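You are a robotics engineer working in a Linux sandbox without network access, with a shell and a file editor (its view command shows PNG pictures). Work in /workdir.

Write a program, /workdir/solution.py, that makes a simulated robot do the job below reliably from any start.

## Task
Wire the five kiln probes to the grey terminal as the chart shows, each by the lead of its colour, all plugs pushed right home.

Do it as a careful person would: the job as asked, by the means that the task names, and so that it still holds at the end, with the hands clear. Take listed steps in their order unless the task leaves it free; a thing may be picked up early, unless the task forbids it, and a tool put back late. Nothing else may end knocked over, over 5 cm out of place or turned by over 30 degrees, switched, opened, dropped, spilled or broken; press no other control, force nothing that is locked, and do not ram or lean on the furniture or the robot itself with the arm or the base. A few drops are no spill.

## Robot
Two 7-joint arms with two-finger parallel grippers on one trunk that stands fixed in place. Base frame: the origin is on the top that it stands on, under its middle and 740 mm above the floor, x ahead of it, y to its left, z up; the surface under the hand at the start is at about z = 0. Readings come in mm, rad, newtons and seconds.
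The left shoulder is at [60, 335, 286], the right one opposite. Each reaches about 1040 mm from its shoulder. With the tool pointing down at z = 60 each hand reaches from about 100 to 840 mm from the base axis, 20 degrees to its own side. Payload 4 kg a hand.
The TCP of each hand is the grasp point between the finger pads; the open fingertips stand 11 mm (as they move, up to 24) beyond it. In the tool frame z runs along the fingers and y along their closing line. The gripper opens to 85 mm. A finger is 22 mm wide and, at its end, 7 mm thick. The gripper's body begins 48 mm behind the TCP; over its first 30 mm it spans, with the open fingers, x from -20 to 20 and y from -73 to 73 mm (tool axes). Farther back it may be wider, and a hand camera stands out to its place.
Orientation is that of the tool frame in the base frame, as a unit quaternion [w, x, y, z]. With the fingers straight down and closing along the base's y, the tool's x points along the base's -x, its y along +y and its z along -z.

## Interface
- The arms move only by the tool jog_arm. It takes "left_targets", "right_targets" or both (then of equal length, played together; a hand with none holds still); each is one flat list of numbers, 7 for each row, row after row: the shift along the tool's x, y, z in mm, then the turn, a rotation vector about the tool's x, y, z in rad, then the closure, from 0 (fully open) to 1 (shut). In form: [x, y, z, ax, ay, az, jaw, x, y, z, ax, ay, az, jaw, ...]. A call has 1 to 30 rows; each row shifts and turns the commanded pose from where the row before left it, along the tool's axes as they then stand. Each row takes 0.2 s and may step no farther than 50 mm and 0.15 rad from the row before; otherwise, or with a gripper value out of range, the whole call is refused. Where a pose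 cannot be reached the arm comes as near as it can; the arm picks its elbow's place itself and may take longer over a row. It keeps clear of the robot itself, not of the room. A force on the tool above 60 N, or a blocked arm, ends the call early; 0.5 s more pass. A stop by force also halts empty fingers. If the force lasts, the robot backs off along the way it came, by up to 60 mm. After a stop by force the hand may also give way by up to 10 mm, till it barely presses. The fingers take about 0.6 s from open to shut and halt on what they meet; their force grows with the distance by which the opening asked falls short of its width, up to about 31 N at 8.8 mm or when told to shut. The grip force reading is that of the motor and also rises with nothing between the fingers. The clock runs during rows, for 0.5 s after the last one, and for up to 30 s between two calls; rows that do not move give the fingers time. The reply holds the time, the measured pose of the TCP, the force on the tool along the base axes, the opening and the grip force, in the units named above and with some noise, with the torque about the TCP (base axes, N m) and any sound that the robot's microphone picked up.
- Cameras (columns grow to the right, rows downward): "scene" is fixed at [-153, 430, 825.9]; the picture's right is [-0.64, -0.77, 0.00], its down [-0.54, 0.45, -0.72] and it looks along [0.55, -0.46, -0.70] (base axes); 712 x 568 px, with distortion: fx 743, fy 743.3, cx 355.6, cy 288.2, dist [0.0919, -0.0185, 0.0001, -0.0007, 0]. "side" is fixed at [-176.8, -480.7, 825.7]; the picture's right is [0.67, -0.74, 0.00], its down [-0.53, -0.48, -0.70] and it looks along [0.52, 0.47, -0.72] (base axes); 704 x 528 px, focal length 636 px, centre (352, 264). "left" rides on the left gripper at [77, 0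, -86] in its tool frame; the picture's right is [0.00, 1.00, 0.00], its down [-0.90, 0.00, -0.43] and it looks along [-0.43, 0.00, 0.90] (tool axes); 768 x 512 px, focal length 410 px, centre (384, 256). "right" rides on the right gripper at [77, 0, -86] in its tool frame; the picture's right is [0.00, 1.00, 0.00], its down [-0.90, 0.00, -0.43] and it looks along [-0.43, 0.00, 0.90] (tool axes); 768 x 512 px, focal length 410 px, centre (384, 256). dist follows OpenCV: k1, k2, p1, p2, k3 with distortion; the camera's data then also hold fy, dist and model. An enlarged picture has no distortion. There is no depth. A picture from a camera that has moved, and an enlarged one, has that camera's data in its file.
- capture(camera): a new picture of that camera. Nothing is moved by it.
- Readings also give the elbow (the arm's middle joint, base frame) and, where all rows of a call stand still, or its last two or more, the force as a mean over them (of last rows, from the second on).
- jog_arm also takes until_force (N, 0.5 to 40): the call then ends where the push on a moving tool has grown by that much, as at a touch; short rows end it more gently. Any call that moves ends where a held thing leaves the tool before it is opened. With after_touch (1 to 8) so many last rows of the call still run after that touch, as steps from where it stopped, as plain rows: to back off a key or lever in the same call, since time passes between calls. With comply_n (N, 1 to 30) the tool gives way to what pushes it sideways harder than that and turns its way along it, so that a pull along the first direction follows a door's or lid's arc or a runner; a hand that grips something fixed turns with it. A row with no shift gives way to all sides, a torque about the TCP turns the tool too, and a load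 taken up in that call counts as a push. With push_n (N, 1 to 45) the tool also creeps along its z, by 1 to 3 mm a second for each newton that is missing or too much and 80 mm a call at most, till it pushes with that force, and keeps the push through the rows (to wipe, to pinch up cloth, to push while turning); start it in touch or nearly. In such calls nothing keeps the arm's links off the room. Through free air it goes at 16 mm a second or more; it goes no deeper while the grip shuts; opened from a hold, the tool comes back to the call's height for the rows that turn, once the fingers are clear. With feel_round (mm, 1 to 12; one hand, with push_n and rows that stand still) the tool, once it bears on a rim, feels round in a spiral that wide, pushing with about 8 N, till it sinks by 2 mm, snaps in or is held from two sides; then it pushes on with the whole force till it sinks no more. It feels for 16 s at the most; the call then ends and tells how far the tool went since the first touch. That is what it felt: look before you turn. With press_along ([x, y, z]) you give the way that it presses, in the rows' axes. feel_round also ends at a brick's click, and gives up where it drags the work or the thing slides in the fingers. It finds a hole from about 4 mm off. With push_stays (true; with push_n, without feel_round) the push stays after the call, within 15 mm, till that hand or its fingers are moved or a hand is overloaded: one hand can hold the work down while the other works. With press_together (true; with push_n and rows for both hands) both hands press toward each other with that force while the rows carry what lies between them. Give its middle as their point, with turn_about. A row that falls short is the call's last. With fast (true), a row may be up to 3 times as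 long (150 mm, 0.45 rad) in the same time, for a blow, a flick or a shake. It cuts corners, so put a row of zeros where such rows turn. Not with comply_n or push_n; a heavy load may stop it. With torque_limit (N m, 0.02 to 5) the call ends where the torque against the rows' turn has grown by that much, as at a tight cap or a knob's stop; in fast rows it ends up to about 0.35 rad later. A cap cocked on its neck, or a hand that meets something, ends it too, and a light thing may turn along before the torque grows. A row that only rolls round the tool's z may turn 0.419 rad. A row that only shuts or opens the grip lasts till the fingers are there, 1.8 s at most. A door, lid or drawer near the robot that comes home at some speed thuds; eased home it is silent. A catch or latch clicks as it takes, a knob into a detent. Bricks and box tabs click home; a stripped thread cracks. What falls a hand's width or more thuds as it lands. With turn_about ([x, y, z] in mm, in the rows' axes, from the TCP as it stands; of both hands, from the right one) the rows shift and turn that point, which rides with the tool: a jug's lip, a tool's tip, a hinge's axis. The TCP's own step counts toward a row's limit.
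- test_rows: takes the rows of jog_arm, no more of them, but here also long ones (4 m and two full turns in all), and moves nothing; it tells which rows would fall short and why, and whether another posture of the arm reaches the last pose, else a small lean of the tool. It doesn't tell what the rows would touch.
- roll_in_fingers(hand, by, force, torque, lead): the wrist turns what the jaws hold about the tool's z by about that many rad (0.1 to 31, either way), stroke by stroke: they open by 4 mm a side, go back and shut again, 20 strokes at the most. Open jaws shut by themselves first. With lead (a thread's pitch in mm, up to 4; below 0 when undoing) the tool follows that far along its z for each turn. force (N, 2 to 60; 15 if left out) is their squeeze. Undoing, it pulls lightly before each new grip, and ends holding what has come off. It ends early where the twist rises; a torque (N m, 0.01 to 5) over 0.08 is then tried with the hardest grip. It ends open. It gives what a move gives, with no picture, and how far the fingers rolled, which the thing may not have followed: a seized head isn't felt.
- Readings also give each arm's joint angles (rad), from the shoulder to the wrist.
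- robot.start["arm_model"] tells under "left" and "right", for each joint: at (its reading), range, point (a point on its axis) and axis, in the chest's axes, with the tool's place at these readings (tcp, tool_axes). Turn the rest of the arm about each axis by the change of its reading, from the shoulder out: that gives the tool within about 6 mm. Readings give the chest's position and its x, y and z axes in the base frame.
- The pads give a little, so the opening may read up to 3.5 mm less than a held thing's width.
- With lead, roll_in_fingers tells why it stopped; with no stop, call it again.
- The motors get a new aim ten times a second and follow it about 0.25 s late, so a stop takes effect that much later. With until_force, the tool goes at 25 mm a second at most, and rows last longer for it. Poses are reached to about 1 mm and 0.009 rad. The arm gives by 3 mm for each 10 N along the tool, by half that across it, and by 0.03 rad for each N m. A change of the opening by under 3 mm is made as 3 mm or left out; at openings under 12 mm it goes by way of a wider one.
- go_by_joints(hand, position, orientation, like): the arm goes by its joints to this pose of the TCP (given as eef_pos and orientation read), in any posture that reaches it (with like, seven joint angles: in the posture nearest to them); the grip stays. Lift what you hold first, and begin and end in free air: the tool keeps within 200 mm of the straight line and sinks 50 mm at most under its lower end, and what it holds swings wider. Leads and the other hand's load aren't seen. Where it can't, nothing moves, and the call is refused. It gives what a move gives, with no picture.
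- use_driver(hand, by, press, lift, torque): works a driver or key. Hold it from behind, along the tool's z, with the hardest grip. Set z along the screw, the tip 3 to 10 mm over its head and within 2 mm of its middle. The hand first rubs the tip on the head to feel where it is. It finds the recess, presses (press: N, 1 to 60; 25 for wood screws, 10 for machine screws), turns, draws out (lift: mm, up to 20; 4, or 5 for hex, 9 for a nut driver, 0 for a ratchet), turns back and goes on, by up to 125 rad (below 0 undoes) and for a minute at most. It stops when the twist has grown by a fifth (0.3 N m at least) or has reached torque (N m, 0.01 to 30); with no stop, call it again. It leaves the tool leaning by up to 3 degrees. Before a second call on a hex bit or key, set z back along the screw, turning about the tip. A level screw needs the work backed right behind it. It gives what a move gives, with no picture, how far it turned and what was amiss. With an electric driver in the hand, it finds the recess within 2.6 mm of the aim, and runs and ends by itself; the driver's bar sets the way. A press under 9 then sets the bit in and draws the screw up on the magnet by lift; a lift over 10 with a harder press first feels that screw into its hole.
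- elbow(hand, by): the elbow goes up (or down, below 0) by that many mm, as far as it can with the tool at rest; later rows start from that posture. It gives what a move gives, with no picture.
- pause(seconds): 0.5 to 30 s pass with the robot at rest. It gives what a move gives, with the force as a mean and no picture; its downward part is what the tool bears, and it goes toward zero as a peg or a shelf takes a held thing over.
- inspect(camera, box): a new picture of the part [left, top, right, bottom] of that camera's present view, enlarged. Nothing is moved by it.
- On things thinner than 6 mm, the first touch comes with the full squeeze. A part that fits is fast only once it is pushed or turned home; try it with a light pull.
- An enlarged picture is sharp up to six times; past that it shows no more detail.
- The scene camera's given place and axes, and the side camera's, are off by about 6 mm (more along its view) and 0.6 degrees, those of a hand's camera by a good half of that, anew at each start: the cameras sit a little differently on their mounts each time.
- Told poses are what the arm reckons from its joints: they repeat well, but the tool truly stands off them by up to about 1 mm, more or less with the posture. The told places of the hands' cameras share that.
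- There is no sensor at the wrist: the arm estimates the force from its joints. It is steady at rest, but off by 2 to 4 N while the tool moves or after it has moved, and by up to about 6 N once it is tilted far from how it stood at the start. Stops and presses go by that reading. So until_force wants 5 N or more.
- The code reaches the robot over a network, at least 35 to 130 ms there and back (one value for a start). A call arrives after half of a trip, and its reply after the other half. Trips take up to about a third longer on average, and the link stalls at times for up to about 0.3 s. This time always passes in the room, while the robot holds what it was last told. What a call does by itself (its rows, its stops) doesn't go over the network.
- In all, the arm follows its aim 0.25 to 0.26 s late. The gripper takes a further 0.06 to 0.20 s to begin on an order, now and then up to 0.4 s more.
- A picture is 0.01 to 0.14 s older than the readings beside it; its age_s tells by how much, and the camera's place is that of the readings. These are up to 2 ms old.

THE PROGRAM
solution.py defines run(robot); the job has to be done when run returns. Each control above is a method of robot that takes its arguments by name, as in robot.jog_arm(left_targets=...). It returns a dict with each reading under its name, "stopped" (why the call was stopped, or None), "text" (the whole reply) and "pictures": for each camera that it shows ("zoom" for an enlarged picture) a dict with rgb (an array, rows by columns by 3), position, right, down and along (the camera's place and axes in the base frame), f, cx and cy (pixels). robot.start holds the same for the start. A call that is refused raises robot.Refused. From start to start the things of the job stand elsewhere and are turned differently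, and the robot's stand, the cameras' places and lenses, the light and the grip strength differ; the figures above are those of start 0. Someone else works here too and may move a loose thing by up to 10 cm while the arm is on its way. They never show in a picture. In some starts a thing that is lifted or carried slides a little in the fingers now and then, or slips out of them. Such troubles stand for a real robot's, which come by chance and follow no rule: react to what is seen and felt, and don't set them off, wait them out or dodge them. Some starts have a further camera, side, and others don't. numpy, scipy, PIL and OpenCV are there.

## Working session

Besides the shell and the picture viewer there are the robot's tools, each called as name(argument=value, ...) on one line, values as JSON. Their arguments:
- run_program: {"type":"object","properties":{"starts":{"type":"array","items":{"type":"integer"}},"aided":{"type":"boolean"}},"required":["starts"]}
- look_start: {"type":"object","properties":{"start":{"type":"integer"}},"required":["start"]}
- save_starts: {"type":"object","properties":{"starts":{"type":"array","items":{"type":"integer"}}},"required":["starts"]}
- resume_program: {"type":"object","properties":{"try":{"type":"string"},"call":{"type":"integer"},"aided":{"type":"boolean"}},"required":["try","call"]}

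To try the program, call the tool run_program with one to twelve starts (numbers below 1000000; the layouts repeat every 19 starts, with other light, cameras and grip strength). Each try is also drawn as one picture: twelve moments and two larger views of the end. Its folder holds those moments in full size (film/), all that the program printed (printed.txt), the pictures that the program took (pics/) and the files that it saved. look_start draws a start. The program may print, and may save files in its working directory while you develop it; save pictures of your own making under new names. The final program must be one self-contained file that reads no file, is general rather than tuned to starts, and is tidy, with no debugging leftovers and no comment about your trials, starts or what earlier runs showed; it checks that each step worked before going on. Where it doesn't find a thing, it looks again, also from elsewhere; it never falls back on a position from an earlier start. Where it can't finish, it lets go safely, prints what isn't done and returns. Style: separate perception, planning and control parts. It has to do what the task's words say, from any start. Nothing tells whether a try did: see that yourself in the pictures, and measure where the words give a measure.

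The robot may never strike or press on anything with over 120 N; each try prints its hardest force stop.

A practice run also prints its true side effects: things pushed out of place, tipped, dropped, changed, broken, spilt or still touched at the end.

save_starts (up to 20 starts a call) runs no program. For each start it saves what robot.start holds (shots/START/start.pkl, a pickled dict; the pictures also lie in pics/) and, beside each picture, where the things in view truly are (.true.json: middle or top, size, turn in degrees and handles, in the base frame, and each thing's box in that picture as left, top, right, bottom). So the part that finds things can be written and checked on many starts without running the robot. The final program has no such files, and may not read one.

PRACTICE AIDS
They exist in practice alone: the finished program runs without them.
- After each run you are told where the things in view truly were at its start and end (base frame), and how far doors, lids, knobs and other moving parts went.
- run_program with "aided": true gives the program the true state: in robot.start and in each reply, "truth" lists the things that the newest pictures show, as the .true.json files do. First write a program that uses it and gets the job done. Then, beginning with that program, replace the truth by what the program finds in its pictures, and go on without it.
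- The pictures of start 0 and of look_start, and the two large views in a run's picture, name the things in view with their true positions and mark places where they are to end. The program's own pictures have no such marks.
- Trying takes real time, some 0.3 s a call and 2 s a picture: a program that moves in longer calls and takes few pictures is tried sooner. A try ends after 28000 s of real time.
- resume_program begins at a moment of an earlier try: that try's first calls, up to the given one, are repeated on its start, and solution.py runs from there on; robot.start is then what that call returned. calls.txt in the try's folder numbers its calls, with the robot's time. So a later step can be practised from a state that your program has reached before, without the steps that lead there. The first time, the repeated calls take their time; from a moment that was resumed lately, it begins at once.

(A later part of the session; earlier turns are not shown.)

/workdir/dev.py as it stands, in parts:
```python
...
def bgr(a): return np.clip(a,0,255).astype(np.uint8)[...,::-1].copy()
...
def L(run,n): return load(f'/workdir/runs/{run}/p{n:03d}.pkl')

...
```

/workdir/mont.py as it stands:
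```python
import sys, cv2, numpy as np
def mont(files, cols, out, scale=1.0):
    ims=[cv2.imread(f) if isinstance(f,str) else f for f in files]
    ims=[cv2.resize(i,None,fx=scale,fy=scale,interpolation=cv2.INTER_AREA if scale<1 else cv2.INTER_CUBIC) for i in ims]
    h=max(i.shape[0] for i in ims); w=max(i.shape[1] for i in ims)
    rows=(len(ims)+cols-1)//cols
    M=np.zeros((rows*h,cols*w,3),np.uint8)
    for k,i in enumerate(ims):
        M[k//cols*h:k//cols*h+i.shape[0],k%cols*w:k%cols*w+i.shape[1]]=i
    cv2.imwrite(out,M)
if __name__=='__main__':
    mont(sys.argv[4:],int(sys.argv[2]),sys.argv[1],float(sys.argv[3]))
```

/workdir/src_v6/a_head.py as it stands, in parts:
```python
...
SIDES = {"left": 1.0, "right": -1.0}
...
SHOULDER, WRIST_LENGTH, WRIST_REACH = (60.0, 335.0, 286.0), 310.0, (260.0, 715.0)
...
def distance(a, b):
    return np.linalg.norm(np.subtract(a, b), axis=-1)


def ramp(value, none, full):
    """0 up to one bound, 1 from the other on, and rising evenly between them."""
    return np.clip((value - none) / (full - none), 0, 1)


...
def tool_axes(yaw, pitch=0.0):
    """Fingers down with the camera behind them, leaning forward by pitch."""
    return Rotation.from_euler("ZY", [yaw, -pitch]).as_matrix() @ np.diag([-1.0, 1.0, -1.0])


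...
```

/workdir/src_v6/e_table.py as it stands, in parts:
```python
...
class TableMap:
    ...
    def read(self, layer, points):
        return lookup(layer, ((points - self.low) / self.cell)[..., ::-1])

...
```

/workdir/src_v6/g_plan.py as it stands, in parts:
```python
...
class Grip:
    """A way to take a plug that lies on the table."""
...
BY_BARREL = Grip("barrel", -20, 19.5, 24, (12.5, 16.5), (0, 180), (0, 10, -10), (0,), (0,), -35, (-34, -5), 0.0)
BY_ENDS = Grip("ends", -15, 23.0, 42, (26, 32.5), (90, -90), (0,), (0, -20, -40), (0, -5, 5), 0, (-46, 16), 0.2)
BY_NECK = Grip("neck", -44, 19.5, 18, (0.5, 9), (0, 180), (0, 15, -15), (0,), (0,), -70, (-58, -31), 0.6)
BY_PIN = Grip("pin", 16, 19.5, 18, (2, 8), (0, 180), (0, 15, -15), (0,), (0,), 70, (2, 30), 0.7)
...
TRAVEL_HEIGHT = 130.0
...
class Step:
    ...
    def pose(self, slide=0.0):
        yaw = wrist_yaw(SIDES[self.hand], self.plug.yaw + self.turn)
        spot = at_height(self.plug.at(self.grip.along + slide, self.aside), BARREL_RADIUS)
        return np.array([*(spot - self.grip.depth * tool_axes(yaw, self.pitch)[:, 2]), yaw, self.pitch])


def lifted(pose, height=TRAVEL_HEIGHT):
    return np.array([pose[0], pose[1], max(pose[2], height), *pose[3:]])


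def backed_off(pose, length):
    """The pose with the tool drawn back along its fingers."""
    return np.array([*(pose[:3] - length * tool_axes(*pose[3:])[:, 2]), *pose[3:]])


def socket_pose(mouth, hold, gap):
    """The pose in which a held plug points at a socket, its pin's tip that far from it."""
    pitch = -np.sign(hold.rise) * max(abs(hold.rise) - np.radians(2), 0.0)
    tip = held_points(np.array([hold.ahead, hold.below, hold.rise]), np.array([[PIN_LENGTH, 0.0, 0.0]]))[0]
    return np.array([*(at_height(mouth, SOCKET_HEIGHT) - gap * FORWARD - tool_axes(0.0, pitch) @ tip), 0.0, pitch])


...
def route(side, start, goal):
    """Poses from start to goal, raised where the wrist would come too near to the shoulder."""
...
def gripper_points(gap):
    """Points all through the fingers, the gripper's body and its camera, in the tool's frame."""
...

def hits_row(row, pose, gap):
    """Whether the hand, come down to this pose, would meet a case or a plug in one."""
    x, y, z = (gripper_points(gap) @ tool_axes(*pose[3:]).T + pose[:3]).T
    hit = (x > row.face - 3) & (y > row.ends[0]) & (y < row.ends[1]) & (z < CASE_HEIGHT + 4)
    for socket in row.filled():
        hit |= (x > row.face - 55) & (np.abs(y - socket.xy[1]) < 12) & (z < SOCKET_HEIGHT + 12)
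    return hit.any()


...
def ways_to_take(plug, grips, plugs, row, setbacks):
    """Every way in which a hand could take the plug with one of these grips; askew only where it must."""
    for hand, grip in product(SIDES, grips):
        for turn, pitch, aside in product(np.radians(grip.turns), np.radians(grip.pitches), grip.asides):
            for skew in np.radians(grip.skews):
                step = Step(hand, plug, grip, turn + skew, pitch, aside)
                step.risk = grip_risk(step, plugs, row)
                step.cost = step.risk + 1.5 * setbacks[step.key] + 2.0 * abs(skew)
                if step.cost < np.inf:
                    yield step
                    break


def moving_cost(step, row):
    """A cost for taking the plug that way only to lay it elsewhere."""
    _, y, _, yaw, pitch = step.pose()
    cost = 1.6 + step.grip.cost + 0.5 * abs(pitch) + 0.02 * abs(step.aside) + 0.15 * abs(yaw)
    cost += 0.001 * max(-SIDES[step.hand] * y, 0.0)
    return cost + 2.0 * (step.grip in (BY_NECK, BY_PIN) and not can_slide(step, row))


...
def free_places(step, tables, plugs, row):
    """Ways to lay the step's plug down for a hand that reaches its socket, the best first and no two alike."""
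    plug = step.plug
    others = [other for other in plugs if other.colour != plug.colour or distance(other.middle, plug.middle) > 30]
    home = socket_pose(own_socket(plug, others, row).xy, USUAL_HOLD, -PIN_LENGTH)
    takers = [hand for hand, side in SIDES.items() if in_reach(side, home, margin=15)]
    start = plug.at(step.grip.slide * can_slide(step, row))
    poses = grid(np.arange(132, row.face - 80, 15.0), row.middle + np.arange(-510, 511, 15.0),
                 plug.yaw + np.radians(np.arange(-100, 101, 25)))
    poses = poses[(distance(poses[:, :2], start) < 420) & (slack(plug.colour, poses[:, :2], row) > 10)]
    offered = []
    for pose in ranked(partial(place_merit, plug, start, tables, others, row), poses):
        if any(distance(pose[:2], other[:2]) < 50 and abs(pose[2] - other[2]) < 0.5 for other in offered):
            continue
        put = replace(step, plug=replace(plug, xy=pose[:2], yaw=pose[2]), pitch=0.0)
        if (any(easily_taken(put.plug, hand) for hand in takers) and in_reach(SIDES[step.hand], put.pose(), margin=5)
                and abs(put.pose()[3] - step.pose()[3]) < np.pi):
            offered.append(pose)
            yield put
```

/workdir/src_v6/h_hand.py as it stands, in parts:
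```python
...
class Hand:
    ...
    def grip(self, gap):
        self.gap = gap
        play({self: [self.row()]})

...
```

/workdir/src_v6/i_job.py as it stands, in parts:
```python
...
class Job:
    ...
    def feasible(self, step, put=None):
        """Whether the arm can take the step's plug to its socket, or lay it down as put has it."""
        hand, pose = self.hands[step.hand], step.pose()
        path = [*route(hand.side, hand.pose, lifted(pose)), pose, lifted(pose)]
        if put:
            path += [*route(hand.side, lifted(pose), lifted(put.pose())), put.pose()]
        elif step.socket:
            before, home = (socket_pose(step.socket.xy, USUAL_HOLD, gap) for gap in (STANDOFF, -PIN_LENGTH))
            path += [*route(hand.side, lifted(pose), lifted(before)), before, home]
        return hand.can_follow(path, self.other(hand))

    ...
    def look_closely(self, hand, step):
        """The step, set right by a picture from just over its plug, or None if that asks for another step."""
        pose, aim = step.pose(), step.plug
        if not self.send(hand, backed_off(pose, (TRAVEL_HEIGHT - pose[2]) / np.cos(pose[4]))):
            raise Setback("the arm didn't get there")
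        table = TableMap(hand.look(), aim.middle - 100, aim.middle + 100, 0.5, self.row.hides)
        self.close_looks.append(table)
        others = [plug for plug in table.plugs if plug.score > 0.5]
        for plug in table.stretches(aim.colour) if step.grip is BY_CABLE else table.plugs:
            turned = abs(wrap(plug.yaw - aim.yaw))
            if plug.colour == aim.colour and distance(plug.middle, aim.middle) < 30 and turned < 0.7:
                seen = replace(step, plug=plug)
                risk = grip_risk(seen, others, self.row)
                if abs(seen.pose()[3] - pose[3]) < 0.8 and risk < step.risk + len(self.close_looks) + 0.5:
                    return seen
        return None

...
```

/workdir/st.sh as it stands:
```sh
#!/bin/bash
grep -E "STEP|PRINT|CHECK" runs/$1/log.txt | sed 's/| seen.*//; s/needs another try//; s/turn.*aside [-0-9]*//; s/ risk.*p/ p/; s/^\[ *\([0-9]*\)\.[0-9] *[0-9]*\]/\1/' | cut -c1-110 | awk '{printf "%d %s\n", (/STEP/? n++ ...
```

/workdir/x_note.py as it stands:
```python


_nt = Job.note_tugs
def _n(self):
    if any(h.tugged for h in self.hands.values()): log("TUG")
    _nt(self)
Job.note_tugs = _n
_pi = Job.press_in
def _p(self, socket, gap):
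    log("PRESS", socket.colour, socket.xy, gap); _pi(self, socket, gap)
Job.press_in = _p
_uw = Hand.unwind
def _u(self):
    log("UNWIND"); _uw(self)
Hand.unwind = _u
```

```bash
cd /workdir && python3 - <<'E'
import re
p='src/g_plan.py'; s=open(p).read()
s=s.replace('''BY_ENDS = Grip("ends", -15, 23.0, 42, (26, 32.5), (90, -90), (0,), (0, -20, -40), (0, -5, 5), 0, (-46, 16), 0.2)
''','''BY_ENDS = Grip("ends", -15, 23.0, 42, (26, 32.5), (90, -90), (0,), (0, -10, -20, -35), (0, -5, 5, -10, 10),
               0, (-46, 16), 0.2)
''')
s=s.replace('''def socket_pose(mouth, hold, gap):''','''def looking_down_on(pose):
    return backed_off(pose, (TRAVEL_HEIGHT - pose[2]) / np.cos(pose[4]))


def socket_pose(mouth, hold, gap):''')
s=s.replace('''def hits_row(row, pose, gap):
    """Whether the hand, come down to this pose, would meet a case or a plug in one."""
    x, y, z = (gripper_points(gap) @ tool_axes(*pose[3:]).T + pose[:3]).T
''','''def hand_points(pose, gap):
    return gripper_points(gap) @ tool_axes(*pose[3:]).T + pose[:3]


def crowding(step):
    """How near the step brings the hand to the foot of the other arm, from 0 to 1."""
    foot = np.multiply(SHOULDER[:2], (1, -SIDES[step.hand]))
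    return ramp(distance(hand_points(step.pose(), step.grip.gap)[:, :2], foot).min(), 90, 60)


def hits_row(row, pose, gap):
    """Whether the hand, come down to this pose, would meet a case or a plug in one."""
    x, y, z = hand_points(pose, gap).T
''')
s=s.replace('''                step.cost = step.risk + 1.5 * setbacks[step.key] + 2.0 * abs(skew)
                if step.cost < np.inf:
                    yield step
''','''                if step.risk < np.inf:
                    step.cost = step.risk + 1.5 * (setbacks[step.key] + crowding(step)) + 2.0 * abs(skew)
                    yield step
''')
s=s.replace("0.5 * abs(pitch) + 0.02 * abs(step.aside) + 0.15","0.5 * abs(pitch) + 0.001 * abs(step.aside) ** 3 + 0.15")
s=s.replace('''                and abs(put.pose()[3] - step.pose()[3]) < np.pi):''','''                and abs(put.pose()[3] - step.pose()[3]) < np.pi and crowding(put) < 0.5):''')
open(p,'w').write(s)
p='src/i_job.py'; s=open(p).read()
s=s.replace('''        path = [*route(hand.side, hand.pose, lifted(pose)), pose, lifted(pose)]''','''        path = [*route(hand.side, hand.pose, looking_down_on(pose)), pose, lifted(pose)]''')
s=s.replace('''backed_off(pose, (TRAVEL_HEIGHT - pose[2]) / np.cos(pose[4]))):''','''looking_down_on(pose)):''')
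open(p,'w').write(s)
E
diff -r src_v6 src; ./build.sh dev x_note.py
```

```text
diff -r src_v6/g_plan.py src/g_plan.py
23c23,24
< BY_ENDS = Grip("ends", -15, 23.0, 42, (26, 32.5), (90, -90), (0,), (0, -20, -40), (0, -5, 5), 0, (-46, 16), 0.2)
---
> BY_ENDS = Grip("ends", -15, 23.0, 42, (26, 32.5), (90, -90), (0,), (0, -10, -20, -35), (0, -5, 5, -10, 10),
>                0, (-46, 16), 0.2)
67a69,72
> def looking_down_on(pose):
>     return backed_off(pose, (TRAVEL_HEIGHT - pose[2]) / np.cos(pose[4]))
> 
> 
110a116,125
> def hand_points(pose, gap):
>     return gripper_points(gap) @ tool_axes(*pose[3:]).T + pose[:3]
> 
> 
> def crowding(step):
>     """How near the step brings the hand to the foot of the other arm, from 0 to 1."""
>     foot = np.multiply(SHOULDER[:2], (1, -SIDES[step.hand]))
>     return ramp(distance(hand_points(step.pose(), step.grip.gap)[:, :2], foot).min(), 90, 60)
> 
> 
113c128
<     x, y, z = (gripper_points(gap) @ tool_axes(*pose[3:]).T + pose[:3]).T
---
>     x, y, z = hand_points(pose, gap).T
183,184c198,199
<                 step.cost = step.risk + 1.5 * setbacks[step.key] + 2.0 * abs(skew)
<                 if step.cost < np.inf:
---
>                 if step.risk < np.inf:
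>                     step.cost = step.risk + 1.5 * (setbacks[step.key] + crowding(step)) + 2.0 * abs(skew)
192c207
<     cost = 1.6 + step.grip.cost + 0.5 * abs(pitch) + 0.02 * abs(step.aside) + 0.15 * abs(yaw)
---
>     cost = 1.6 + step.grip.cost + 0.5 * abs(pitch) + 0.001 * abs(step.aside) ** 3 + 0.15 * abs(yaw)
298c313
<                 and abs(put.pose()[3] - step.pose()[3]) < np.pi):
---
>                 and abs(put.pose()[3] - step.pose()[3]) < np.pi and crowding(put) < 0.5):
diff -r src_v6/i_job.py src/i_job.py
272c272
<         path = [*route(hand.side, hand.pose, lifted(pose)), pose, lifted(pose)]
---
>         path = [*route(hand.side, hand.pose, looking_down_on(pose)), pose, lifted(pose)]
301c301
<         if not self.send(hand, backed_off(pose, (TRAVEL_HEIGHT - pose[2]) / np.cos(pose[4]))):
---
>         if not self.send(hand, looking_down_on(pose)):
1782 solution.py
```

run_program(starts=[259,297,316,335,354,373], aided=true)

```text
start 259: the program ran to its end; ended at 1246 s after 542 calls; force stops 1, the hardest at 60 N; side effects: none; picture: runs/028_start259/film.png
truly, at the start (base frame, mm): red lead middle [231.0, -60.0, 3.0]; red plug middle [234.0, 199.0, 7.0], turned 178.0 degrees; red plug middle [234.0, -320.0, 7.0], turned 1.0 degrees; yellow lead middle [201.0, 179.0, 4.0]; yellow plug middle [202.0, 438.0, 7.0], turned -2.0 degrees; yellow plug middle [219.0, -77.0, 8.0], turned -153.0 degrees; green lead middle [209.0, 42.0, 4.0]; green plug middle [217.0, 299.0, 7.0], turned -3.0 degrees; green plug middle [206.0, -215.0, 7.0], turned -175.0 degrees; black lead middle [322.0, 97.0, 3.0]; black plug middle [307.0, 357.0, 7.0], turned -177.0 degrees; black plug middle [340.0, -162.0, 7.0], turned 4.0 degrees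; blue lead middle [121.0, 14.0, 3.0]; blue plug middle [133.0, 274.0, 7.0], turned -2.0 degrees; blue plug middle [108.0, -246.0, 7.0], turned 177.0 degrees; wiring chart middle [606.0, -15.0, 133.0], turned -93.0 degrees
truly, at the end (base frame, mm): red lead middle [300.0, 207.0, 47.0]; red plug middle [355.0, 100.0, 50.0], turned -53.0 degrees; red plug middle [355.0, 400.0, 50.0], turned 90.0 degrees; yellow lead middle [300.0, 177.0, 32.0]; yellow plug middle [355.0, 325.0, 50.0], turned -91.0 degrees; yellow plug middle [355.0, 50.0, 50.0], turned -92.0 degrees; green lead middle [295.0, 153.0, 45.0]; green plug middle [355.0, 250.0, 50.0], turned 91.0 degrees; green plug middle [355.0, 150.0, 50.0], turned -90.0 degrees; black lead middle [298.0, -8.0, 46.0]; black plug middle [355.0, -165.0, 50.0], turned 89.0 degrees; black plug middle [355.0, -50.0, 50.0], turned 89.0 degrees; blue lead middle [230.0, -138.0, 25.0]; blue plug middle [355.0, 0.0, 50.0], turned -90.0 degrees; blue plug middle [355.0, -270.0, 50.0], turned -92.0 degrees; wiring chart middle [606.0, -15.0, 133.0], turned -93.0 degrees
The red plug needs another try: it sits badly in the fingers.
The black plug needs another try: the hand was held back.
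All five probes are wired.

start 297: the program ran to its end; ended at 1264 s after 611 calls; force stops 0; side effects: none; picture: runs/028_start297/film.png
truly, at the start (base frame, mm): red lead middle [231.0, -60.0, 3.0]; red plug middle [234.0, 199.0, 7.0], turned 178.0 degrees; red plug middle [234.0, -320.0, 7.0], turned 1.0 degrees; yellow lead middle [201.0, 179.0, 4.0]; yellow plug middle [202.0, 438.0, 7.0], turned -2.0 degrees; yellow plug middle [219.0, -77.0, 8.0], turned -153.0 degrees; green lead middle [209.0, 42.0, 4.0]; green plug middle [217.0, 299.0, 7.0], turned -3.0 degrees; green plug middle [206.0, -215.0, 7.0], turned -175.0 degrees; black lead middle [322.0, 97.0, 3.0]; black plug middle [307.0, 357.0, 7.0], turned -177.0 degrees; black plug middle [340.0, -162.0, 7.0], turned 4.0 degrees; blue lead middle [121.0, 14.0, 3.0]; blue plug middle [133.0, 274.0, 7.0], turned -2.0 degrees; blue plug middle [108.0, -246.0, 7.0], turned 177.0 degrees; wiring chart middle [606.0, -15.0, 133.0], turned -93.0 degrees
truly, at the end (base frame, mm): red lead middle [274.0, 237.0, 29.0]; red plug middle [355.0, 400.0, 50.0], turned -90.0 degrees; red plug middle [355.0, 100.0, 50.0], turned -90.0 degrees; yellow lead middle [262.0, 190.0, 21.0]; yellow plug middle [355.0, 325.0, 50.0], turned -91.0 degrees; yellow plug middle [355.0, 50.0, 50.0], turned -93.0 degrees; green lead middle [283.0, 144.0, 25.0]; green plug middle [355.0, 250.0, 50.0], turned -90.0 degrees; green plug middle [355.0, 150.0, 50.0], turned -90.0 degrees; black lead middle [299.0, -40.0, 30.0]; black plug middle [355.0, -50.0, 50.0], turned -90.0 degrees; black plug middle [355.0, -165.0, 50.0], turned -91.0 degrees; blue lead middle [231.0, -136.0, 24.0]; blue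 plug middle [355.0, 0.0, 50.0], turned -89.0 degrees; blue plug middle [355.0, -270.0, 50.0], turned -91.0 degrees; wiring chart middle [606.0, -15.0, 133.0], turned -93.0 degrees
The red plug needs another try: it slipped out of the fingers.
The blue plug needs another try: it slipped out of the fingers.
The blue plug needs another try: there is no free place within reach.
The blue plug needs another try: there is no free place within reach.
The blue plug needs another try: there is no free place within reach.
All five probes are wired.

start 316: the program ran to its end; ended at 3086 s after 1850 calls; force stops 0; side effects: none; picture: runs/028_start316/film.png
truly, at the start (base frame, mm): red lead middle [231.0, -60.0, 3.0]; red plug middle [234.0, 199.0, 7.0], turned 178.0 degrees; red plug middle [234.0, -320.0, 7.0], turned 1.0 degrees; yellow lead middle [201.0, 179.0, 4.0]; yellow plug middle [202.0, 438.0, 7.0], turned -2.0 degrees; yellow plug middle [219.0, -77.0, 8.0], turned -153.0 degrees; green lead middle [209.0, 42.0, 4.0]; green plug middle [217.0, 299.0, 7.0], turned -3.0 degrees; green plug middle [206.0, -215.0, 7.0], turned -175.0 degrees; black lead middle [322.0, 97.0, 3.0]; black plug middle [307.0, 357.0, 7.0], turned -177.0 degrees; black plug middle [340.0, -162.0, 7.0], turned 4.0 degrees; blue lead middle [121.0, 14.0, 3.0]; blue plug middle [133.0, 274.0, 7.0], turned -2.0 degrees; blue plug middle [108.0, -246.0, 7.0], turned 177.0 degrees; wiring chart middle [606.0, -15.0, 133.0], turned -93.0 degrees
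truly, at the end (base frame, mm): red lead middle [307.0, 234.0, 21.0]; red plug middle [355.0, 400.0, 50.0], turned -90.0 degrees; red plug middle [355.0, 100.0, 50.0], turned -91.0 degrees; yellow lead middle [309.0, 168.0, 25.0]; yellow plug middle [355.0, 325.0, 50.0], turned -90.0 degrees; yellow plug middle [355.0, 50.0, 50.0], turned -91.0 degrees; green lead middle [302.0, 205.0, 23.0]; green plug middle [355.0, 250.0, 50.0], turned -88.0 degrees; green plug middle [355.0, 150.0, 50.0], turned -93.0 degrees; black lead middle [305.0, -61.0, 29.0]; black plug middle [355.0, -165.0, 50.0], turned 90.0 degrees; black plug middle [346.0, -197.0, 8.0], turned 4.0 degrees; blue lead middle [231.0, -135.0, 30.0]; blue plug middle [355.0, 0.0, 50.0], turned -89.0 degrees; blue plug middle [355.0, -270.0, 50.0], turned -90.0 degrees; wiring chart middle [606.0, -15.0, 133.0], turned -93.0 degrees
e black plug needs another try: the fingers missed it.
The black plug needs another try: the fingers missed it.
The black plug needs another try: the fingers missed it.
The black plug needs another try: the fingers missed it.
The black plug needs another try: the fingers missed it.
The black plug needs another try: the fingers missed it.
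The black plug needs another try: the fingers missed it.
The black plug needs another try: the fingers missed it.
The black plug needs another try: the fingers missed it.
The black plug needs another try: the fingers missed it.
The black plug needs another try: the fingers missed it.
The black plug needs another try: the fingers missed it.
The black plug needs another try: the fingers missed it.
The black plug needs another try: the fingers missed it.
The black plug needs another try: the fingers missed it.
The black plug needs another try: the fingers missed it.
The black plug needs another try: the fingers missed it.
The black plug needs another try: the fingers missed it.
The black plug needs another try: the fingers missed it.
The black plug needs another try: the fingers missed it.
The black plug needs another try: the fingers missed it.
The black plug needs another try: the fingers missed it.
The black plug needs another try: the fingers missed it.
The black plug needs another try: the fingers missed it.
The black plug needs another try: the fingers missed it.
The black plug needs another try: the fingers missed it.
The black plug needs another try: the fingers missed it.
The black plug needs another try: the fingers missed it.
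The black plug needs another try: the fingers missed it.
The black plug needs another try: the fingers missed it.
The black plug needs another try: the fingers missed it.
The black plug needs another try: the fingers missed it.
The black plug needs another try: the fingers missed it.
The black plug needs another try: the fingers missed it.
The black plug needs another try: the fingers missed it.
The black plug needs another try: the fingers missed it.
The black plug needs another try: the fingers missed it.
The black plug needs another try: the fingers missed it.
The black plug needs another try: the fingers missed it.
The black plug needs another try: the fingers missed it.
The black plug needs another try: the fingers missed it.
The black plug needs another try: the fingers missed it.
The black plug needs another try: the fingers missed it.
Not done: the black lead isn't in at the terminal.

start 335: the program ran to its end; ended at 2006 s after 2307 calls; force stops 0; side effects: none; picture: runs/028_start335/film.png
truly, at the start (base frame, mm): red lead middle [231.0, -60.0, 3.0]; red plug middle [234.0, 199.0, 7.0], turned 178.0 degrees; red plug middle [234.0, -320.0, 7.0], turned 1.0 degrees; yellow lead middle [201.0, 179.0, 4.0]; yellow plug middle [202.0, 438.0, 7.0], turned -2.0 degrees; yellow plug middle [219.0, -77.0, 8.0], turned -153.0 degrees; green lead middle [209.0, 42.0, 4.0]; green plug middle [217.0, 299.0, 7.0], turned -3.0 degrees; green plug middle [206.0, -215.0, 7.0], turned -175.0 degrees; black lead middle [322.0, 97.0, 3.0]; black plug middle [307.0, 357.0, 7.0], turned -177.0 degrees; black plug middle [340.0, -162.0, 7.0], turned 4.0 degrees; blue lead middle [121.0, 14.0, 3.0]; blue plug middle [133.0, 274.0, 7.0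], turned -2.0 degrees; blue plug middle [108.0, -246.0, 7.0], turned 177.0 degrees; wiring chart middle [606.0, -15.0, 133.0], turned -93.0 degrees
truly, at the end (base frame, mm): red lead middle [258.0, 221.0, 29.0]; red plug middle [355.0, 400.0, 50.0], turned -90.0 degrees; red plug middle [355.0, 100.0, 50.0], turned -90.0 degrees; yellow lead middle [258.0, 179.0, 24.0]; yellow plug middle [355.0, 325.0, 50.0], turned -90.0 degrees; yellow plug middle [355.0, 50.0, 50.0], turned -89.0 degrees; green lead middle [280.0, 142.0, 27.0]; green plug middle [355.0, 250.0, 50.0], turned -90.0 degrees; green plug middle [355.0, 150.0, 50.0], turned 90.0 degrees; black lead middle [297.0, -33.0, 44.0]; black plug middle [355.0, -165.0, 50.0], turned -90.0 degrees; black plug middle [348.0, -102.0, 7.0], turned -10.0 degrees; blue lead middle [233.0, -131.0, 28.0]; blue plug middle [355.0, 0.0, 50.0], turned 94.0 degrees; blue plug middle [355.0, -270.0, 50.0], turned 93.0 degrees; wiring chart middle [606.0, -15.0, 133.0], turned -93.0 degrees
The black plug needs another try: the fingers missed it.
The black plug needs another try: the fingers missed it.
The black plug needs another try: the fingers missed it.
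The black plug needs another try: the fingers missed it.
The blue plug needs another try: there is no free place within reach.
The blue plug needs another try: there is no free place within reach.
The blue plug needs another try: there is no free place within reach.
The blue plug needs another try: the arm didn't get there.
The black plug needs another try: the hand was held back.
Not done: the black lead isn't in at the terminal.

start 354: the program ran to its end; ended at 1184 s after 1136 calls; force stops 0; side effects: none; picture: runs/028_start354/film.png
truly, at the start (base frame, mm): red lead middle [231.0, -60.0, 3.0]; red plug middle [234.0, 199.0, 7.0], turned 178.0 degrees; red plug middle [234.0, -320.0, 7.0], turned 1.0 degrees; yellow lead middle [201.0, 179.0, 4.0]; yellow plug middle [202.0, 438.0, 7.0], turned -2.0 degrees; yellow plug middle [219.0, -77.0, 8.0], turned -153.0 degrees; green lead middle [209.0, 42.0, 4.0]; green plug middle [217.0, 299.0, 7.0], turned -3.0 degrees; green plug middle [206.0, -215.0, 7.0], turned -175.0 degrees; black lead middle [322.0, 97.0, 3.0]; black plug middle [307.0, 357.0, 7.0], turned -177.0 degrees; black plug middle [340.0, -162.0, 7.0], turned 4.0 degrees; blue lead middle [121.0, 14.0, 3.0]; blue plug middle [133.0, 274.0, 7.0], turned -2.0 degrees; blue plug middle [108.0, -246.0, 7.0], turned 177.0 degrees; wiring chart middle [606.0, -15.0, 133.0], turned -93.0 degrees
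truly, at the end (base frame, mm): red lead middle [291.0, 238.0, 46.0]; red plug middle [355.0, 400.0, 50.0], turned -90.0 degrees; red plug middle [355.0, 100.0, 50.0], turned -90.0 degrees; yellow lead middle [276.0, 182.0, 29.0]; yellow plug middle [355.0, 325.0, 50.0], turned -90.0 degrees; yellow plug middle [355.0, 50.0, 50.0], turned -91.0 degrees; green lead middle [264.0, 137.0, 32.0]; green plug middle [355.0, 250.0, 50.0], turned -90.0 degrees; green plug middle [355.0, 150.0, 50.0], turned -90.0 degrees; black lead middle [320.0, -29.0, 24.0]; black plug middle [354.0, -50.0, 50.0], turned -89.0 degrees; black plug middle [344.0, -204.0, 8.0], turned 1.0 degrees; blue lead middle [232.0, -145.0, 25.0]; blue plug middle [355.0, 0.0, 50.0], turned 86.0 degrees; blue plug middle [355.0, -270.0, 50.0], turned 91.0 degrees; wiring chart middle [606.0, -15.0, 133.0], turned -93.0 degrees
The yellow plug needs another try: the arm didn't get there.
The black plug needs another try: the hand was held back.
The black plug needs another try: the fingers missed it.
The blue plug needs another try: it slipped out of the fingers.
The black plug needs another try: the fingers missed it.
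The black plug needs another try: the fingers missed it.
Not done: the black lead isn't in at the probe.

start 373: the program ran to its end; ended at 1035 s after 457 calls; force stops 0; side effects: none; picture: runs/028_start373/film.png
truly, at the start (base frame, mm): red lead middle [231.0, -60.0, 3.0]; red plug middle [234.0, 199.0, 7.0], turned 178.0 degrees; red plug middle [234.0, -320.0, 7.0], turned 1.0 degrees; yellow lead middle [201.0, 179.0, 4.0]; yellow plug middle [202.0, 438.0, 7.0], turned -2.0 degrees; yellow plug middle [219.0, -77.0, 8.0], turned -153.0 degrees; green lead middle [209.0, 42.0, 4.0]; green plug middle [217.0, 299.0, 7.0], turned -3.0 degrees; green plug middle [206.0, -215.0, 7.0], turned -175.0 degrees; black lead middle [322.0, 97.0, 3.0]; black plug middle [307.0, 357.0, 7.0], turned -177.0 degrees; black plug middle [340.0, -162.0, 7.0], turned 4.0 degrees; blue lead middle [121.0, 14.0, 3.0]; blue plug middle [133.0, 274.0, 7.0], turned -2.0 degrees; blue plug middle [108.0, -246.0, 7.0], turned 177.0 degrees; wiring chart middle [606.0, -15.0, 133.0], turned -93.0 degrees
truly, at the end (base frame, mm): red lead middle [278.0, 232.0, 42.0]; red plug middle [355.0, 400.0, 50.0], turned -84.0 degrees; red plug middle [355.0, 100.0, 50.0], turned -89.0 degrees; yellow lead middle [287.0, 193.0, 30.0]; yellow plug middle [355.0, 325.0, 50.0], turned -90.0 degrees; yellow plug middle [355.0, 50.0, 50.0], turned -91.0 degrees; green lead middle [267.0, 126.0, 28.0]; green plug middle [355.0, 250.0, 50.0], turned -90.0 degrees; green plug middle [355.0, 150.0, 50.0], turned -90.0 degrees; black lead middle [303.0, -37.0, 29.0]; black plug middle [355.0, -50.0, 50.0], turned 89.0 degrees; black plug middle [355.0, -165.0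, 50.0], turned -91.0 degrees; blue lead middle [230.0, -135.0, 23.0]; blue plug middle [355.0, 0.0, 50.0], turned -87.0 degrees; blue plug middle [355.0, -270.0, 50.0], turned -91.0 degrees; wiring chart middle [606.0, -15.0, 133.0], turned -93.0 degrees
All five probes are wired.
```

```bash
cd /workdir; for r in 316 335 354; do echo == $r; grep -E "STEP|PRINT" runs/028_start$r/log.txt | sed 's/| seen.*//; s/needs another try//; s/ risk.*p/ p/; s/^\[ *\([0-9]*\)\.[0-9] *[0-9]*\]/\1/' | awk '{printf "%d %s\n", (/STEP/? n++ : n-1), $0}' | grep black | cut -c1-120 | head -24; done
```

```text
== 316
0 17 STEP left black ends at [305. 365.] yaw 93 turn -90 pitch -10 aside 0 -> None cost 0.06 p011 
4 172 STEP right black barrel at [113. 112.] yaw 178 turn 0 pitch 0 aside 0 -> [ 358. -164.] cost 1.73 p025 
5 236 STEP right black cable at [273.  -9.] yaw -85 turn 0 pitch 0 aside 0 -> None cost 7.96 p033 
5 247 PRINT The black plug : the fingers missed it.
6 270 STEP left black cable at [272.  16.] yaw 95 turn 0 pitch 0 aside 0 -> None cost 8.03 p040 
6 281 PRINT The black plug : the fingers missed it.
9 372 STEP left black cable at [277.  15.] yaw 80 turn 0 pitch 0 aside 0 -> None cost 9.95 p061 
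9 383 PRINT The black plug : the fingers missed it.
11 420 STEP right black cable at [273.  -9.] yaw -85 turn 0 pitch 0 aside 0 -> None cost 9.91 p075 
11 431 PRINT The black plug : the fingers missed it.
24 999 STEP right black cable at [274. -67.] yaw -80 turn 0 pitch 0 aside 0 -> None cost 12.33 p156 
24 1013 PRINT The black plug : the hand was held back.
25 1042 STEP left black cable at [262. -42.] yaw 95 turn 0 pitch 0 aside 0 -> None cost 12.41 p163 
25 1054 PRINT The black plug : the fingers missed it.
26 1075 STEP right black cable at [277. -64.] yaw -75 turn 0 pitch 0 aside 0 -> None cost 14.26 p170 
26 1086 PRINT The black plug : the fingers missed it.
27 1107 STEP left black cable at [264. -40.] yaw 95 turn 0 pitch 0 aside 0 -> None cost 14.36 p177 
27 1117 PRINT The black plug : the fingers missed it.
28 1138 STEP right black cable at [277. -64.] yaw -80 turn 0 pitch 0 aside 0 -> None cost 16.23 p184 
28 1148 PRINT The black plug : the fingers missed it.
29 1169 STEP left black cable at [271. -35.] yaw 100 turn 0 pitch 0 aside 0 -> None cost 16.33 p191 
29 1180 PRINT The black plug : the fingers missed it.
30 1202 STEP right black cable at [277. -64.] yaw -80 turn 0 pitch 0 aside 0 -> None cost 18.18 p198 
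30 1212 PRINT The black plug : the fingers missed it.
== 335
0 20 STEP left black ends at [306. 359.] yaw 94 turn -90 pitch -10 aside 0 -> None cost 0.06 p011 
4 177 STEP right black ends at [ 340. -221.] yaw -101 turn -90 pitch -10 aside -5 -> None cost 1.27 p025 
5 190 STEP right black barrel at [102.  83.] yaw -178 turn 0 pitch 0 aside 0 -> [ 360. -165.] cost 1.69 p028 
6 250 STEP left black cable at [277.  19.] yaw 75 turn 0 pitch 0 aside 0 -> None cost 7.93 p036 
6 262 PRINT The black plug : the fingers missed it.
7 283 STEP right black cable at [268. -15.] yaw -90 turn 0 pitch 0 aside 0 -> None cost 7.99 p043 
7 300 PRINT The black plug : the fingers missed it.
8 322 STEP left black cable at [277.  19.] yaw 75 turn 0 pitch 0 aside 0 -> None cost 9.88 p050 
8 334 PRINT The black plug : the fingers missed it.
9 356 STEP right black cable at [268. -15.] yaw -90 turn 0 pitch 0 aside 0 -> None cost 9.94 p057 
9 368 PRINT The black plug : the fingers missed it.
27 1147 STEP right black cable at [277. -63.] yaw -85 turn 0 pitch 0 aside 0 -> None cost 12.33 p149 
27 1162 PRINT The black plug : the hand was held back.
28 1192 STEP left black cable at [259.  40.] yaw 80 turn 0 pitch 0 aside 0 -> None cost 11.61 p156 
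29 1204 STEP left black cable at [259.  40.] yaw 80 turn 0 pitch 0 aside 0 -> None cost 12.05 p163 
30 1218 STEP left black cable at [259.  40.] yaw 80 turn 0 pitch 0 aside 0 -> None cost 12.49 p170 
31 1230 STEP left black cable at [258.  40.] yaw 80 turn 0 pitch 0 aside 0 -> None cost 12.94 p177 
32 1242 STEP left black cable at [259.  40.] yaw 80 turn 0 pitch 0 aside 0 -> None cost 13.40 p184 
33 1255 STEP right black cable at [253.  10.] yaw -100 turn 0 pitch 0 aside 0 -> None cost 13.63 p191 
34 1269 STEP left black cable at [259.  40.] yaw 80 turn 0 pitch 0 aside 0 -> None cost 13.86 p198 
35 1282 STEP right black cable at [253.  10.] yaw -100 turn 0 pitch 0 aside 0 -> None cost 14.08 p205 
36 1295 STEP left black cable at [259.  40.] yaw 80 turn 0 pitch 0 aside 0 -> None cost 14.30 p212 
37 1307 STEP right black cable at [253.  10.] yaw -100 turn 0 pitch 0 aside 0 -> None cost 14.53 p219 
38 1321 STEP left black cable at [259.  40.] yaw 80 turn 0 pitch 0 aside 0 -> None cost 14.76 p226 
== 354
0 24 STEP left black ends at [303. 363.] yaw 93 turn -90 pitch -10 aside 0 -> None cost 0.06 p011 
6 231 STEP right black ends at [ 336. -216.] yaw -99 turn -90 pitch -10 aside -5 -> None cost 1.27 p031 
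7 245 STEP right black barrel at [109. 104.] yaw -173 turn 0 pitch 0 aside 0 -> [360. -48.] cost 2.34 p034 
8 295 STEP right black cable at [242. -25.] yaw -85 turn 0 pitch 0 aside 0 -> None cost 9.19 p038 
8 311 PRINT The black plug : the hand was held back.
9 333 STEP left black cable at [263.  39.] yaw 75 turn 0 pitch 0 aside 0 -> None cost 9.56 p041 
9 346 PRINT The black plug : the fingers missed it.
16 631 STEP left black cable at [266.  38.] yaw 70 turn 0 pitch 0 aside 0 -> None cost 11.48 p064 
16 644 PRINT The black plug : the fingers missed it.
23 928 STEP right black ends at [ 341. -208.] yaw -95 turn -90 pitch -10 aside -5 -> None cost -1.26 p087 
26 1056 STEP right black cable at [250.  10.] yaw -100 turn 0 pitch 0 aside 0 -> None cost 11.63 p098 
27 1066 STEP right black cable at [250.  10.] yaw -100 turn 0 pitch 0 aside 0 -> None cost 12.06 p101 
28 1076 STEP right black cable at [252.  -8.] yaw -90 turn 0 pitch 0 aside 0 -> None cost 16.74 p104 
29 1087 STEP right black cable at [250.  10.] yaw -100 turn 0 pitch 0 aside 0 -> None cost 12.94 p107 
30 1097 STEP right black cable at [252. -11.] yaw -90 turn 0 pitch 0 aside 0 -> None cost 17.71 p110 
31 1107 STEP left black cable at [252.  19.] yaw 90 turn 0 pitch 0 aside 0 -> None cost 17.84 p113 
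31 1119 PRINT The black plug : the fingers missed it.
32 1142 STEP left black ends at [ 341. -207.] yaw -98 turn -90 pitch -20 aside -5 -> None cost -1.01 p120 
32 1181 PRINT Not done: the black lead isn't in at the probe.
```

```bash
cd /workdir && python3 steps.py 028_start316 0 11
```

```text
90 steps
```

View /workdir/view/a.png

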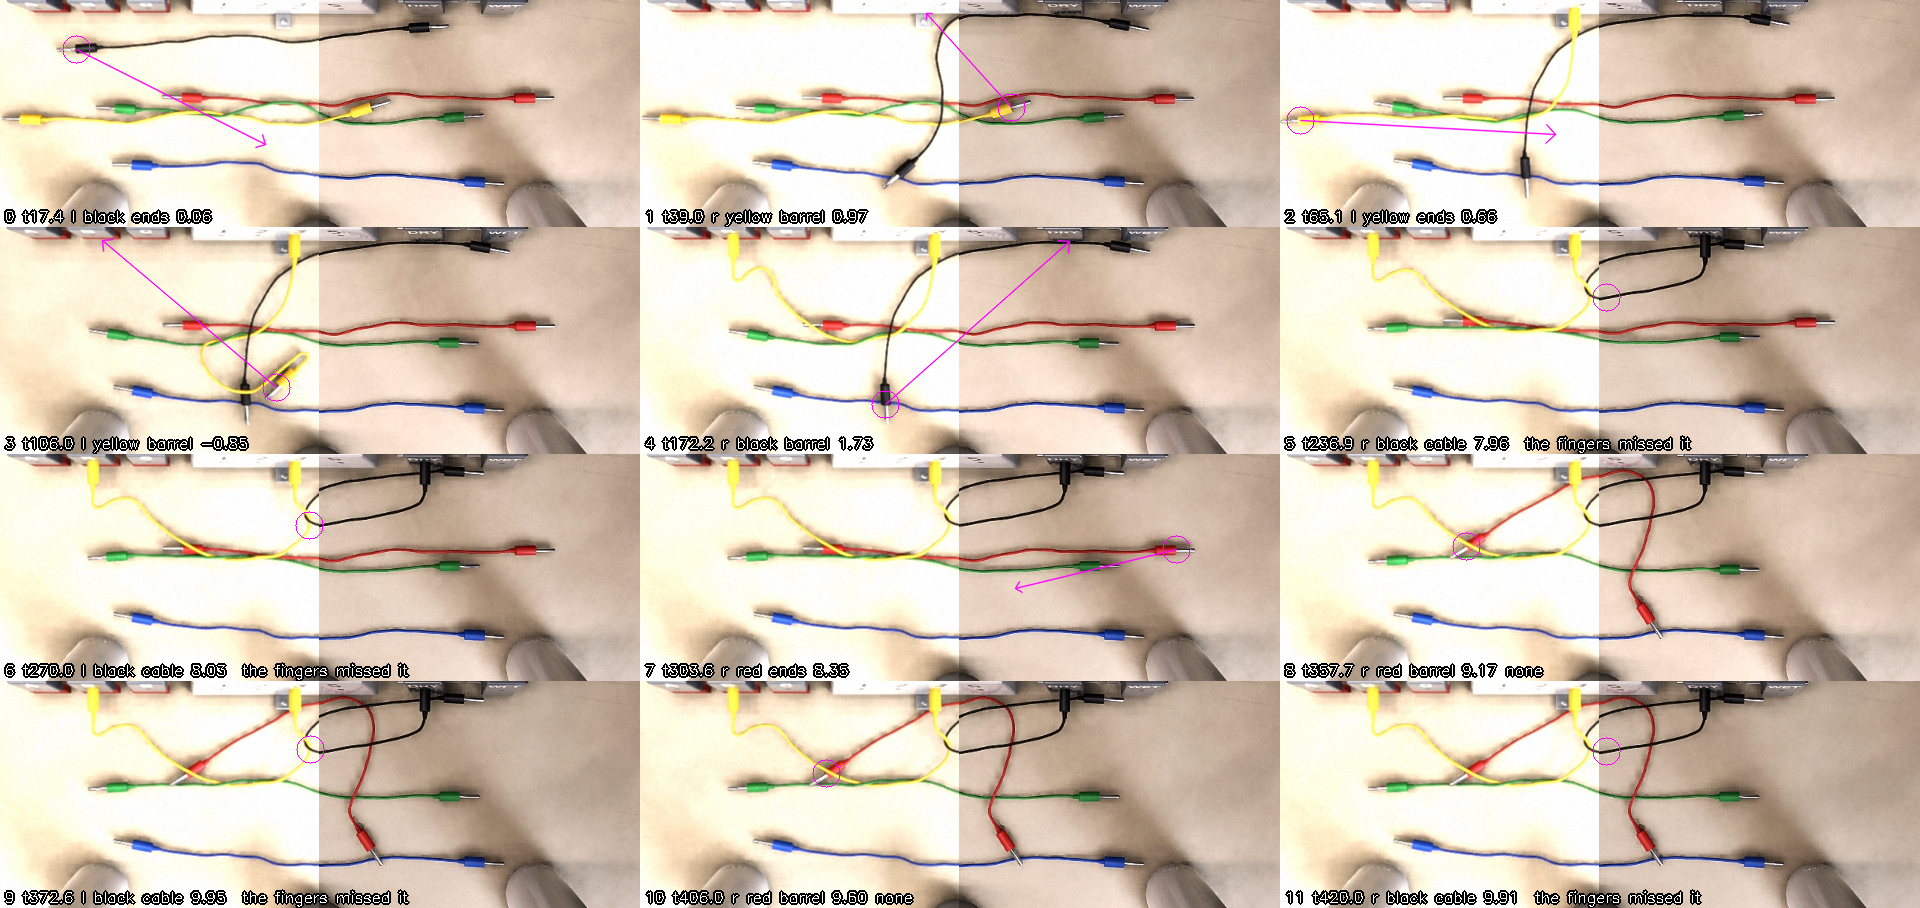

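```bash
cd /workdir && grep -E "STEP|CLOSE" runs/028_start316/log.txt | head -10 | sed 's/turn.*| seen//' | cut -c1-330; grep -E "STEP right black ends|STEP left black ends" -A4 runs/028_start335/log.txt runs/028_start354/log.txt | grep -E "CLOSE|STEP" | sed 's/| seen.*//' | cut -c1-230; sed -n 95,116p src/c_sockets.py; cat t41.py
```

```text
[  17.4    34] STEP left black ends at [305. 365.] yaw 93  red(234,212,87;1.0) red(232,-322,-90;0.9) yellow(219,-77,-71;1.0) yellow(202,447,87;0.9) green(205,-216,-84;0.9) green(218,306,85;0.9) blue(106,-248,-90;1.0) blue(132,281,90;0.9) black(340,-165,-85;0.9) black(305,365,93;0.8)
[  21.1    38] CLOSE [306.32 362.84] yaw 94 score 0.99 TRUE black plug [307.0, 357.0, 7.0] rel [ -4.1   7.  124.2] tilt 90
[  39.0    72] STEP right yellow barrel at [218. -77.] yaw -73  red(231,-322,-90;0.9) red(232,212,90;0.9) yellow(218,-77,-73;1.0) yellow(202,447,89;0.9) green(207,-218,-85;0.9) green(218,306,85;0.8) blue(107,-248,-93;1.0) blue(133,281,84;0.9) black(115,97,130;0.9) black(341,-255,-99;0.7)
[  43.5    76] CLOSE [221.19 -82.2 ] yaw -72 score 0.85 TRUE yellow plug [218.0, -77.0, 8.0] rel [-19.    0.  122.1] tilt 89
[  65.1   123] STEP left yellow ends at [199. 450.] yaw 93  red(231,-323,-90;1.0) red(233,211,87;0.9) yellow(199,450,93;0.9) green(208,-216,-85;0.9) green(220,310,82;0.9) blue(107,-248,-93;1.0) blue(135,280,78;0.8) black(112,110,-177;0.9)
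[  68.7   126] CLOSE [200.26 445.33] yaw 93 score 1.00 TRUE yellow plug [200.0, 440.0, 8.0] rel [ -1.4   6.1 129. ] tilt 90
[ 106.0   204] STEP left yellow barrel at [139.  65.] yaw 134  red(231,-323,-90;1.0) red(232,212,90;0.9) yellow(139,65,134;1.0) green(206,-209,-92;0.9) green(221,317,81;0.8) blue(107,-247,-91;1.0) blue(135,280,80;0.9) black(113,111,-177;0.7) black(135,113,-174;0.4)
[ 111.6   209] CLOSE [140.15  57.94] yaw 134 score 0.90 TRUE yellow plug [145.0, 54.0, 8.0] rel [ -8.7   2.9 122.2] tilt 90
[ 172.2   308] STEP right black barrel at [113. 112.] yaw 178  red(231,-323,-90;1.0) red(232,212,89;1.0) green(206,-211,-92;0.9) green(220,317,81;0.8) blue(107,-248,-92;1.0) blue(134,280,80;0.9) black(113,112,178;0.9)
[ 179.2   315] CLOSE [111.88 106.69] yaw -178 score 0.65 TRUE black plug [120.0, 109.0, 11.0] rel [-11.4   1.9 118.8] tilt 90
runs/028_start335/log.txt:[  20.0    34] STEP left black ends at [306. 359.] yaw 94 turn -90 pitch -10 aside 0 -> None cost 0.06 risk 0.00 p011 
runs/028_start335/log.txt-[  23.7    37] CLOSE [306.61 360.76] yaw 95 score 1.00 TRUE black plug [307.0, 357.0, 7.0] rel [ -3.5  12.2 124.9] tilt 90
runs/028_start335/log.txt:[ 177.1   308] STEP right black ends at [ 340. -221.] yaw -101 turn -90 pitch -10 aside -5 -> None cost 1.27 risk 0.00 p025 
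runs/028_start335/log.txt-[ 184.3   314] CLOSE none p026 
runs/028_start354/log.txt:[  24.6    35] STEP left black ends at [303. 363.] yaw 93 turn -90 pitch -10 aside 0 -> None cost 0.06 risk 0.00 p011 
runs/028_start354/log.txt-[  28.2    38] CLOSE [304.95 362.68] yaw 95 score 1.00 TRUE black plug [307.0, 357.0, 7.0] rel [ -6.8   8.9 122.8] tilt 90
runs/028_start354/log.txt:[ 231.1   417] STEP right black ends at [ 336. -216.] yaw -99 turn -90 pitch -10 aside -5 -> None cost 1.27 risk 0.00 p031 
runs/028_start354/log.txt-[ 238.6   421] CLOSE none p032 
runs/028_start354/log.txt:[ 928.2  1949] STEP right black ends at [ 341. -208.] yaw -95 turn -90 pitch -10 aside -5 -> None cost -1.26 risk 0.00 p087 
runs/028_start354/log.txt-[ 935.1  1956] CLOSE none p088 
runs/028_start354/log.txt:[1142.0  2638] STEP left black ends at [ 341. -207.] yaw -98 turn -90 pitch -20 aside -5 -> None cost -1.01 risk 0.00 p120 
runs/028_start354/log.txt-[1148.1  2648] CLOSE none p121 
        self.ends = (min(socket.xy[1] for socket in sockets) - 45, max(socket.xy[1] for socket in sockets) + 45)
        self.middle = sum(self.ends) / 2

    def filled(self, colour=None):
        return [socket for socket in self.sockets if socket.filled and colour in (None, socket.colour)]

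    def empty(self, colour=None):
        return [socket for socket in self.sockets if not socket.filled and colour in (None, socket.colour)]

    def under_way(self):
        """The colours of the leads that have been taken to a socket, but aren't yet in at both ends."""
        return {socket.colour for socket in self.sockets if socket.tried and self.empty(socket.colour)}

    def hides(self, view, points):
        """Whether the cases or the plugs in them hide these points of the table."""
        level = view.through(points, SOCKET_HEIGHT)
        hidden = (view.through(points, 0.0)[..., 0] > self.face - 4) | (level[..., 0] > self.face - 4)
        for socket in self.filled():
            hidden |= (level[..., 0] > self.face - 50) & (np.abs(level[..., 1] - socket.xy[1]) < 16)
        return hidden


from dev import *
import sys
ims=[]
for a in sys.argv[1:]:
    if '_' in a: run=a; continue
    v=L(run,int(a)); c=(v.tcp+v.tool[:,2]*(v.tcp[2]-7.5)/-v.tool[2,2])[:2]
    im=bgr(v.sample(at_height(mesh(c-70,c+70,0.33),7.5)))[::-1,::-1].copy(); cv2.putText(im,run[4:]+' '+a,(4,20),0,.6,(255,0,255)); ims.append(im)
cv2.imwrite('view/a.png',np.hstack(ims))
```

```bash
cd /workdir && cat > t45.py <<'E'
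from dev import *
ims=[]
for run,n in [('028_start335',26),('028_start354',32),('028_start354',88),('028_start354',121),('028_start316',25),('028_start335',25)]:
    v=L(run,n); ims.append(bgr(v.rgb))
mont(ims,3,'view/a.png',0.8)
E
python3 t45.py
```

```text
(no output)
```

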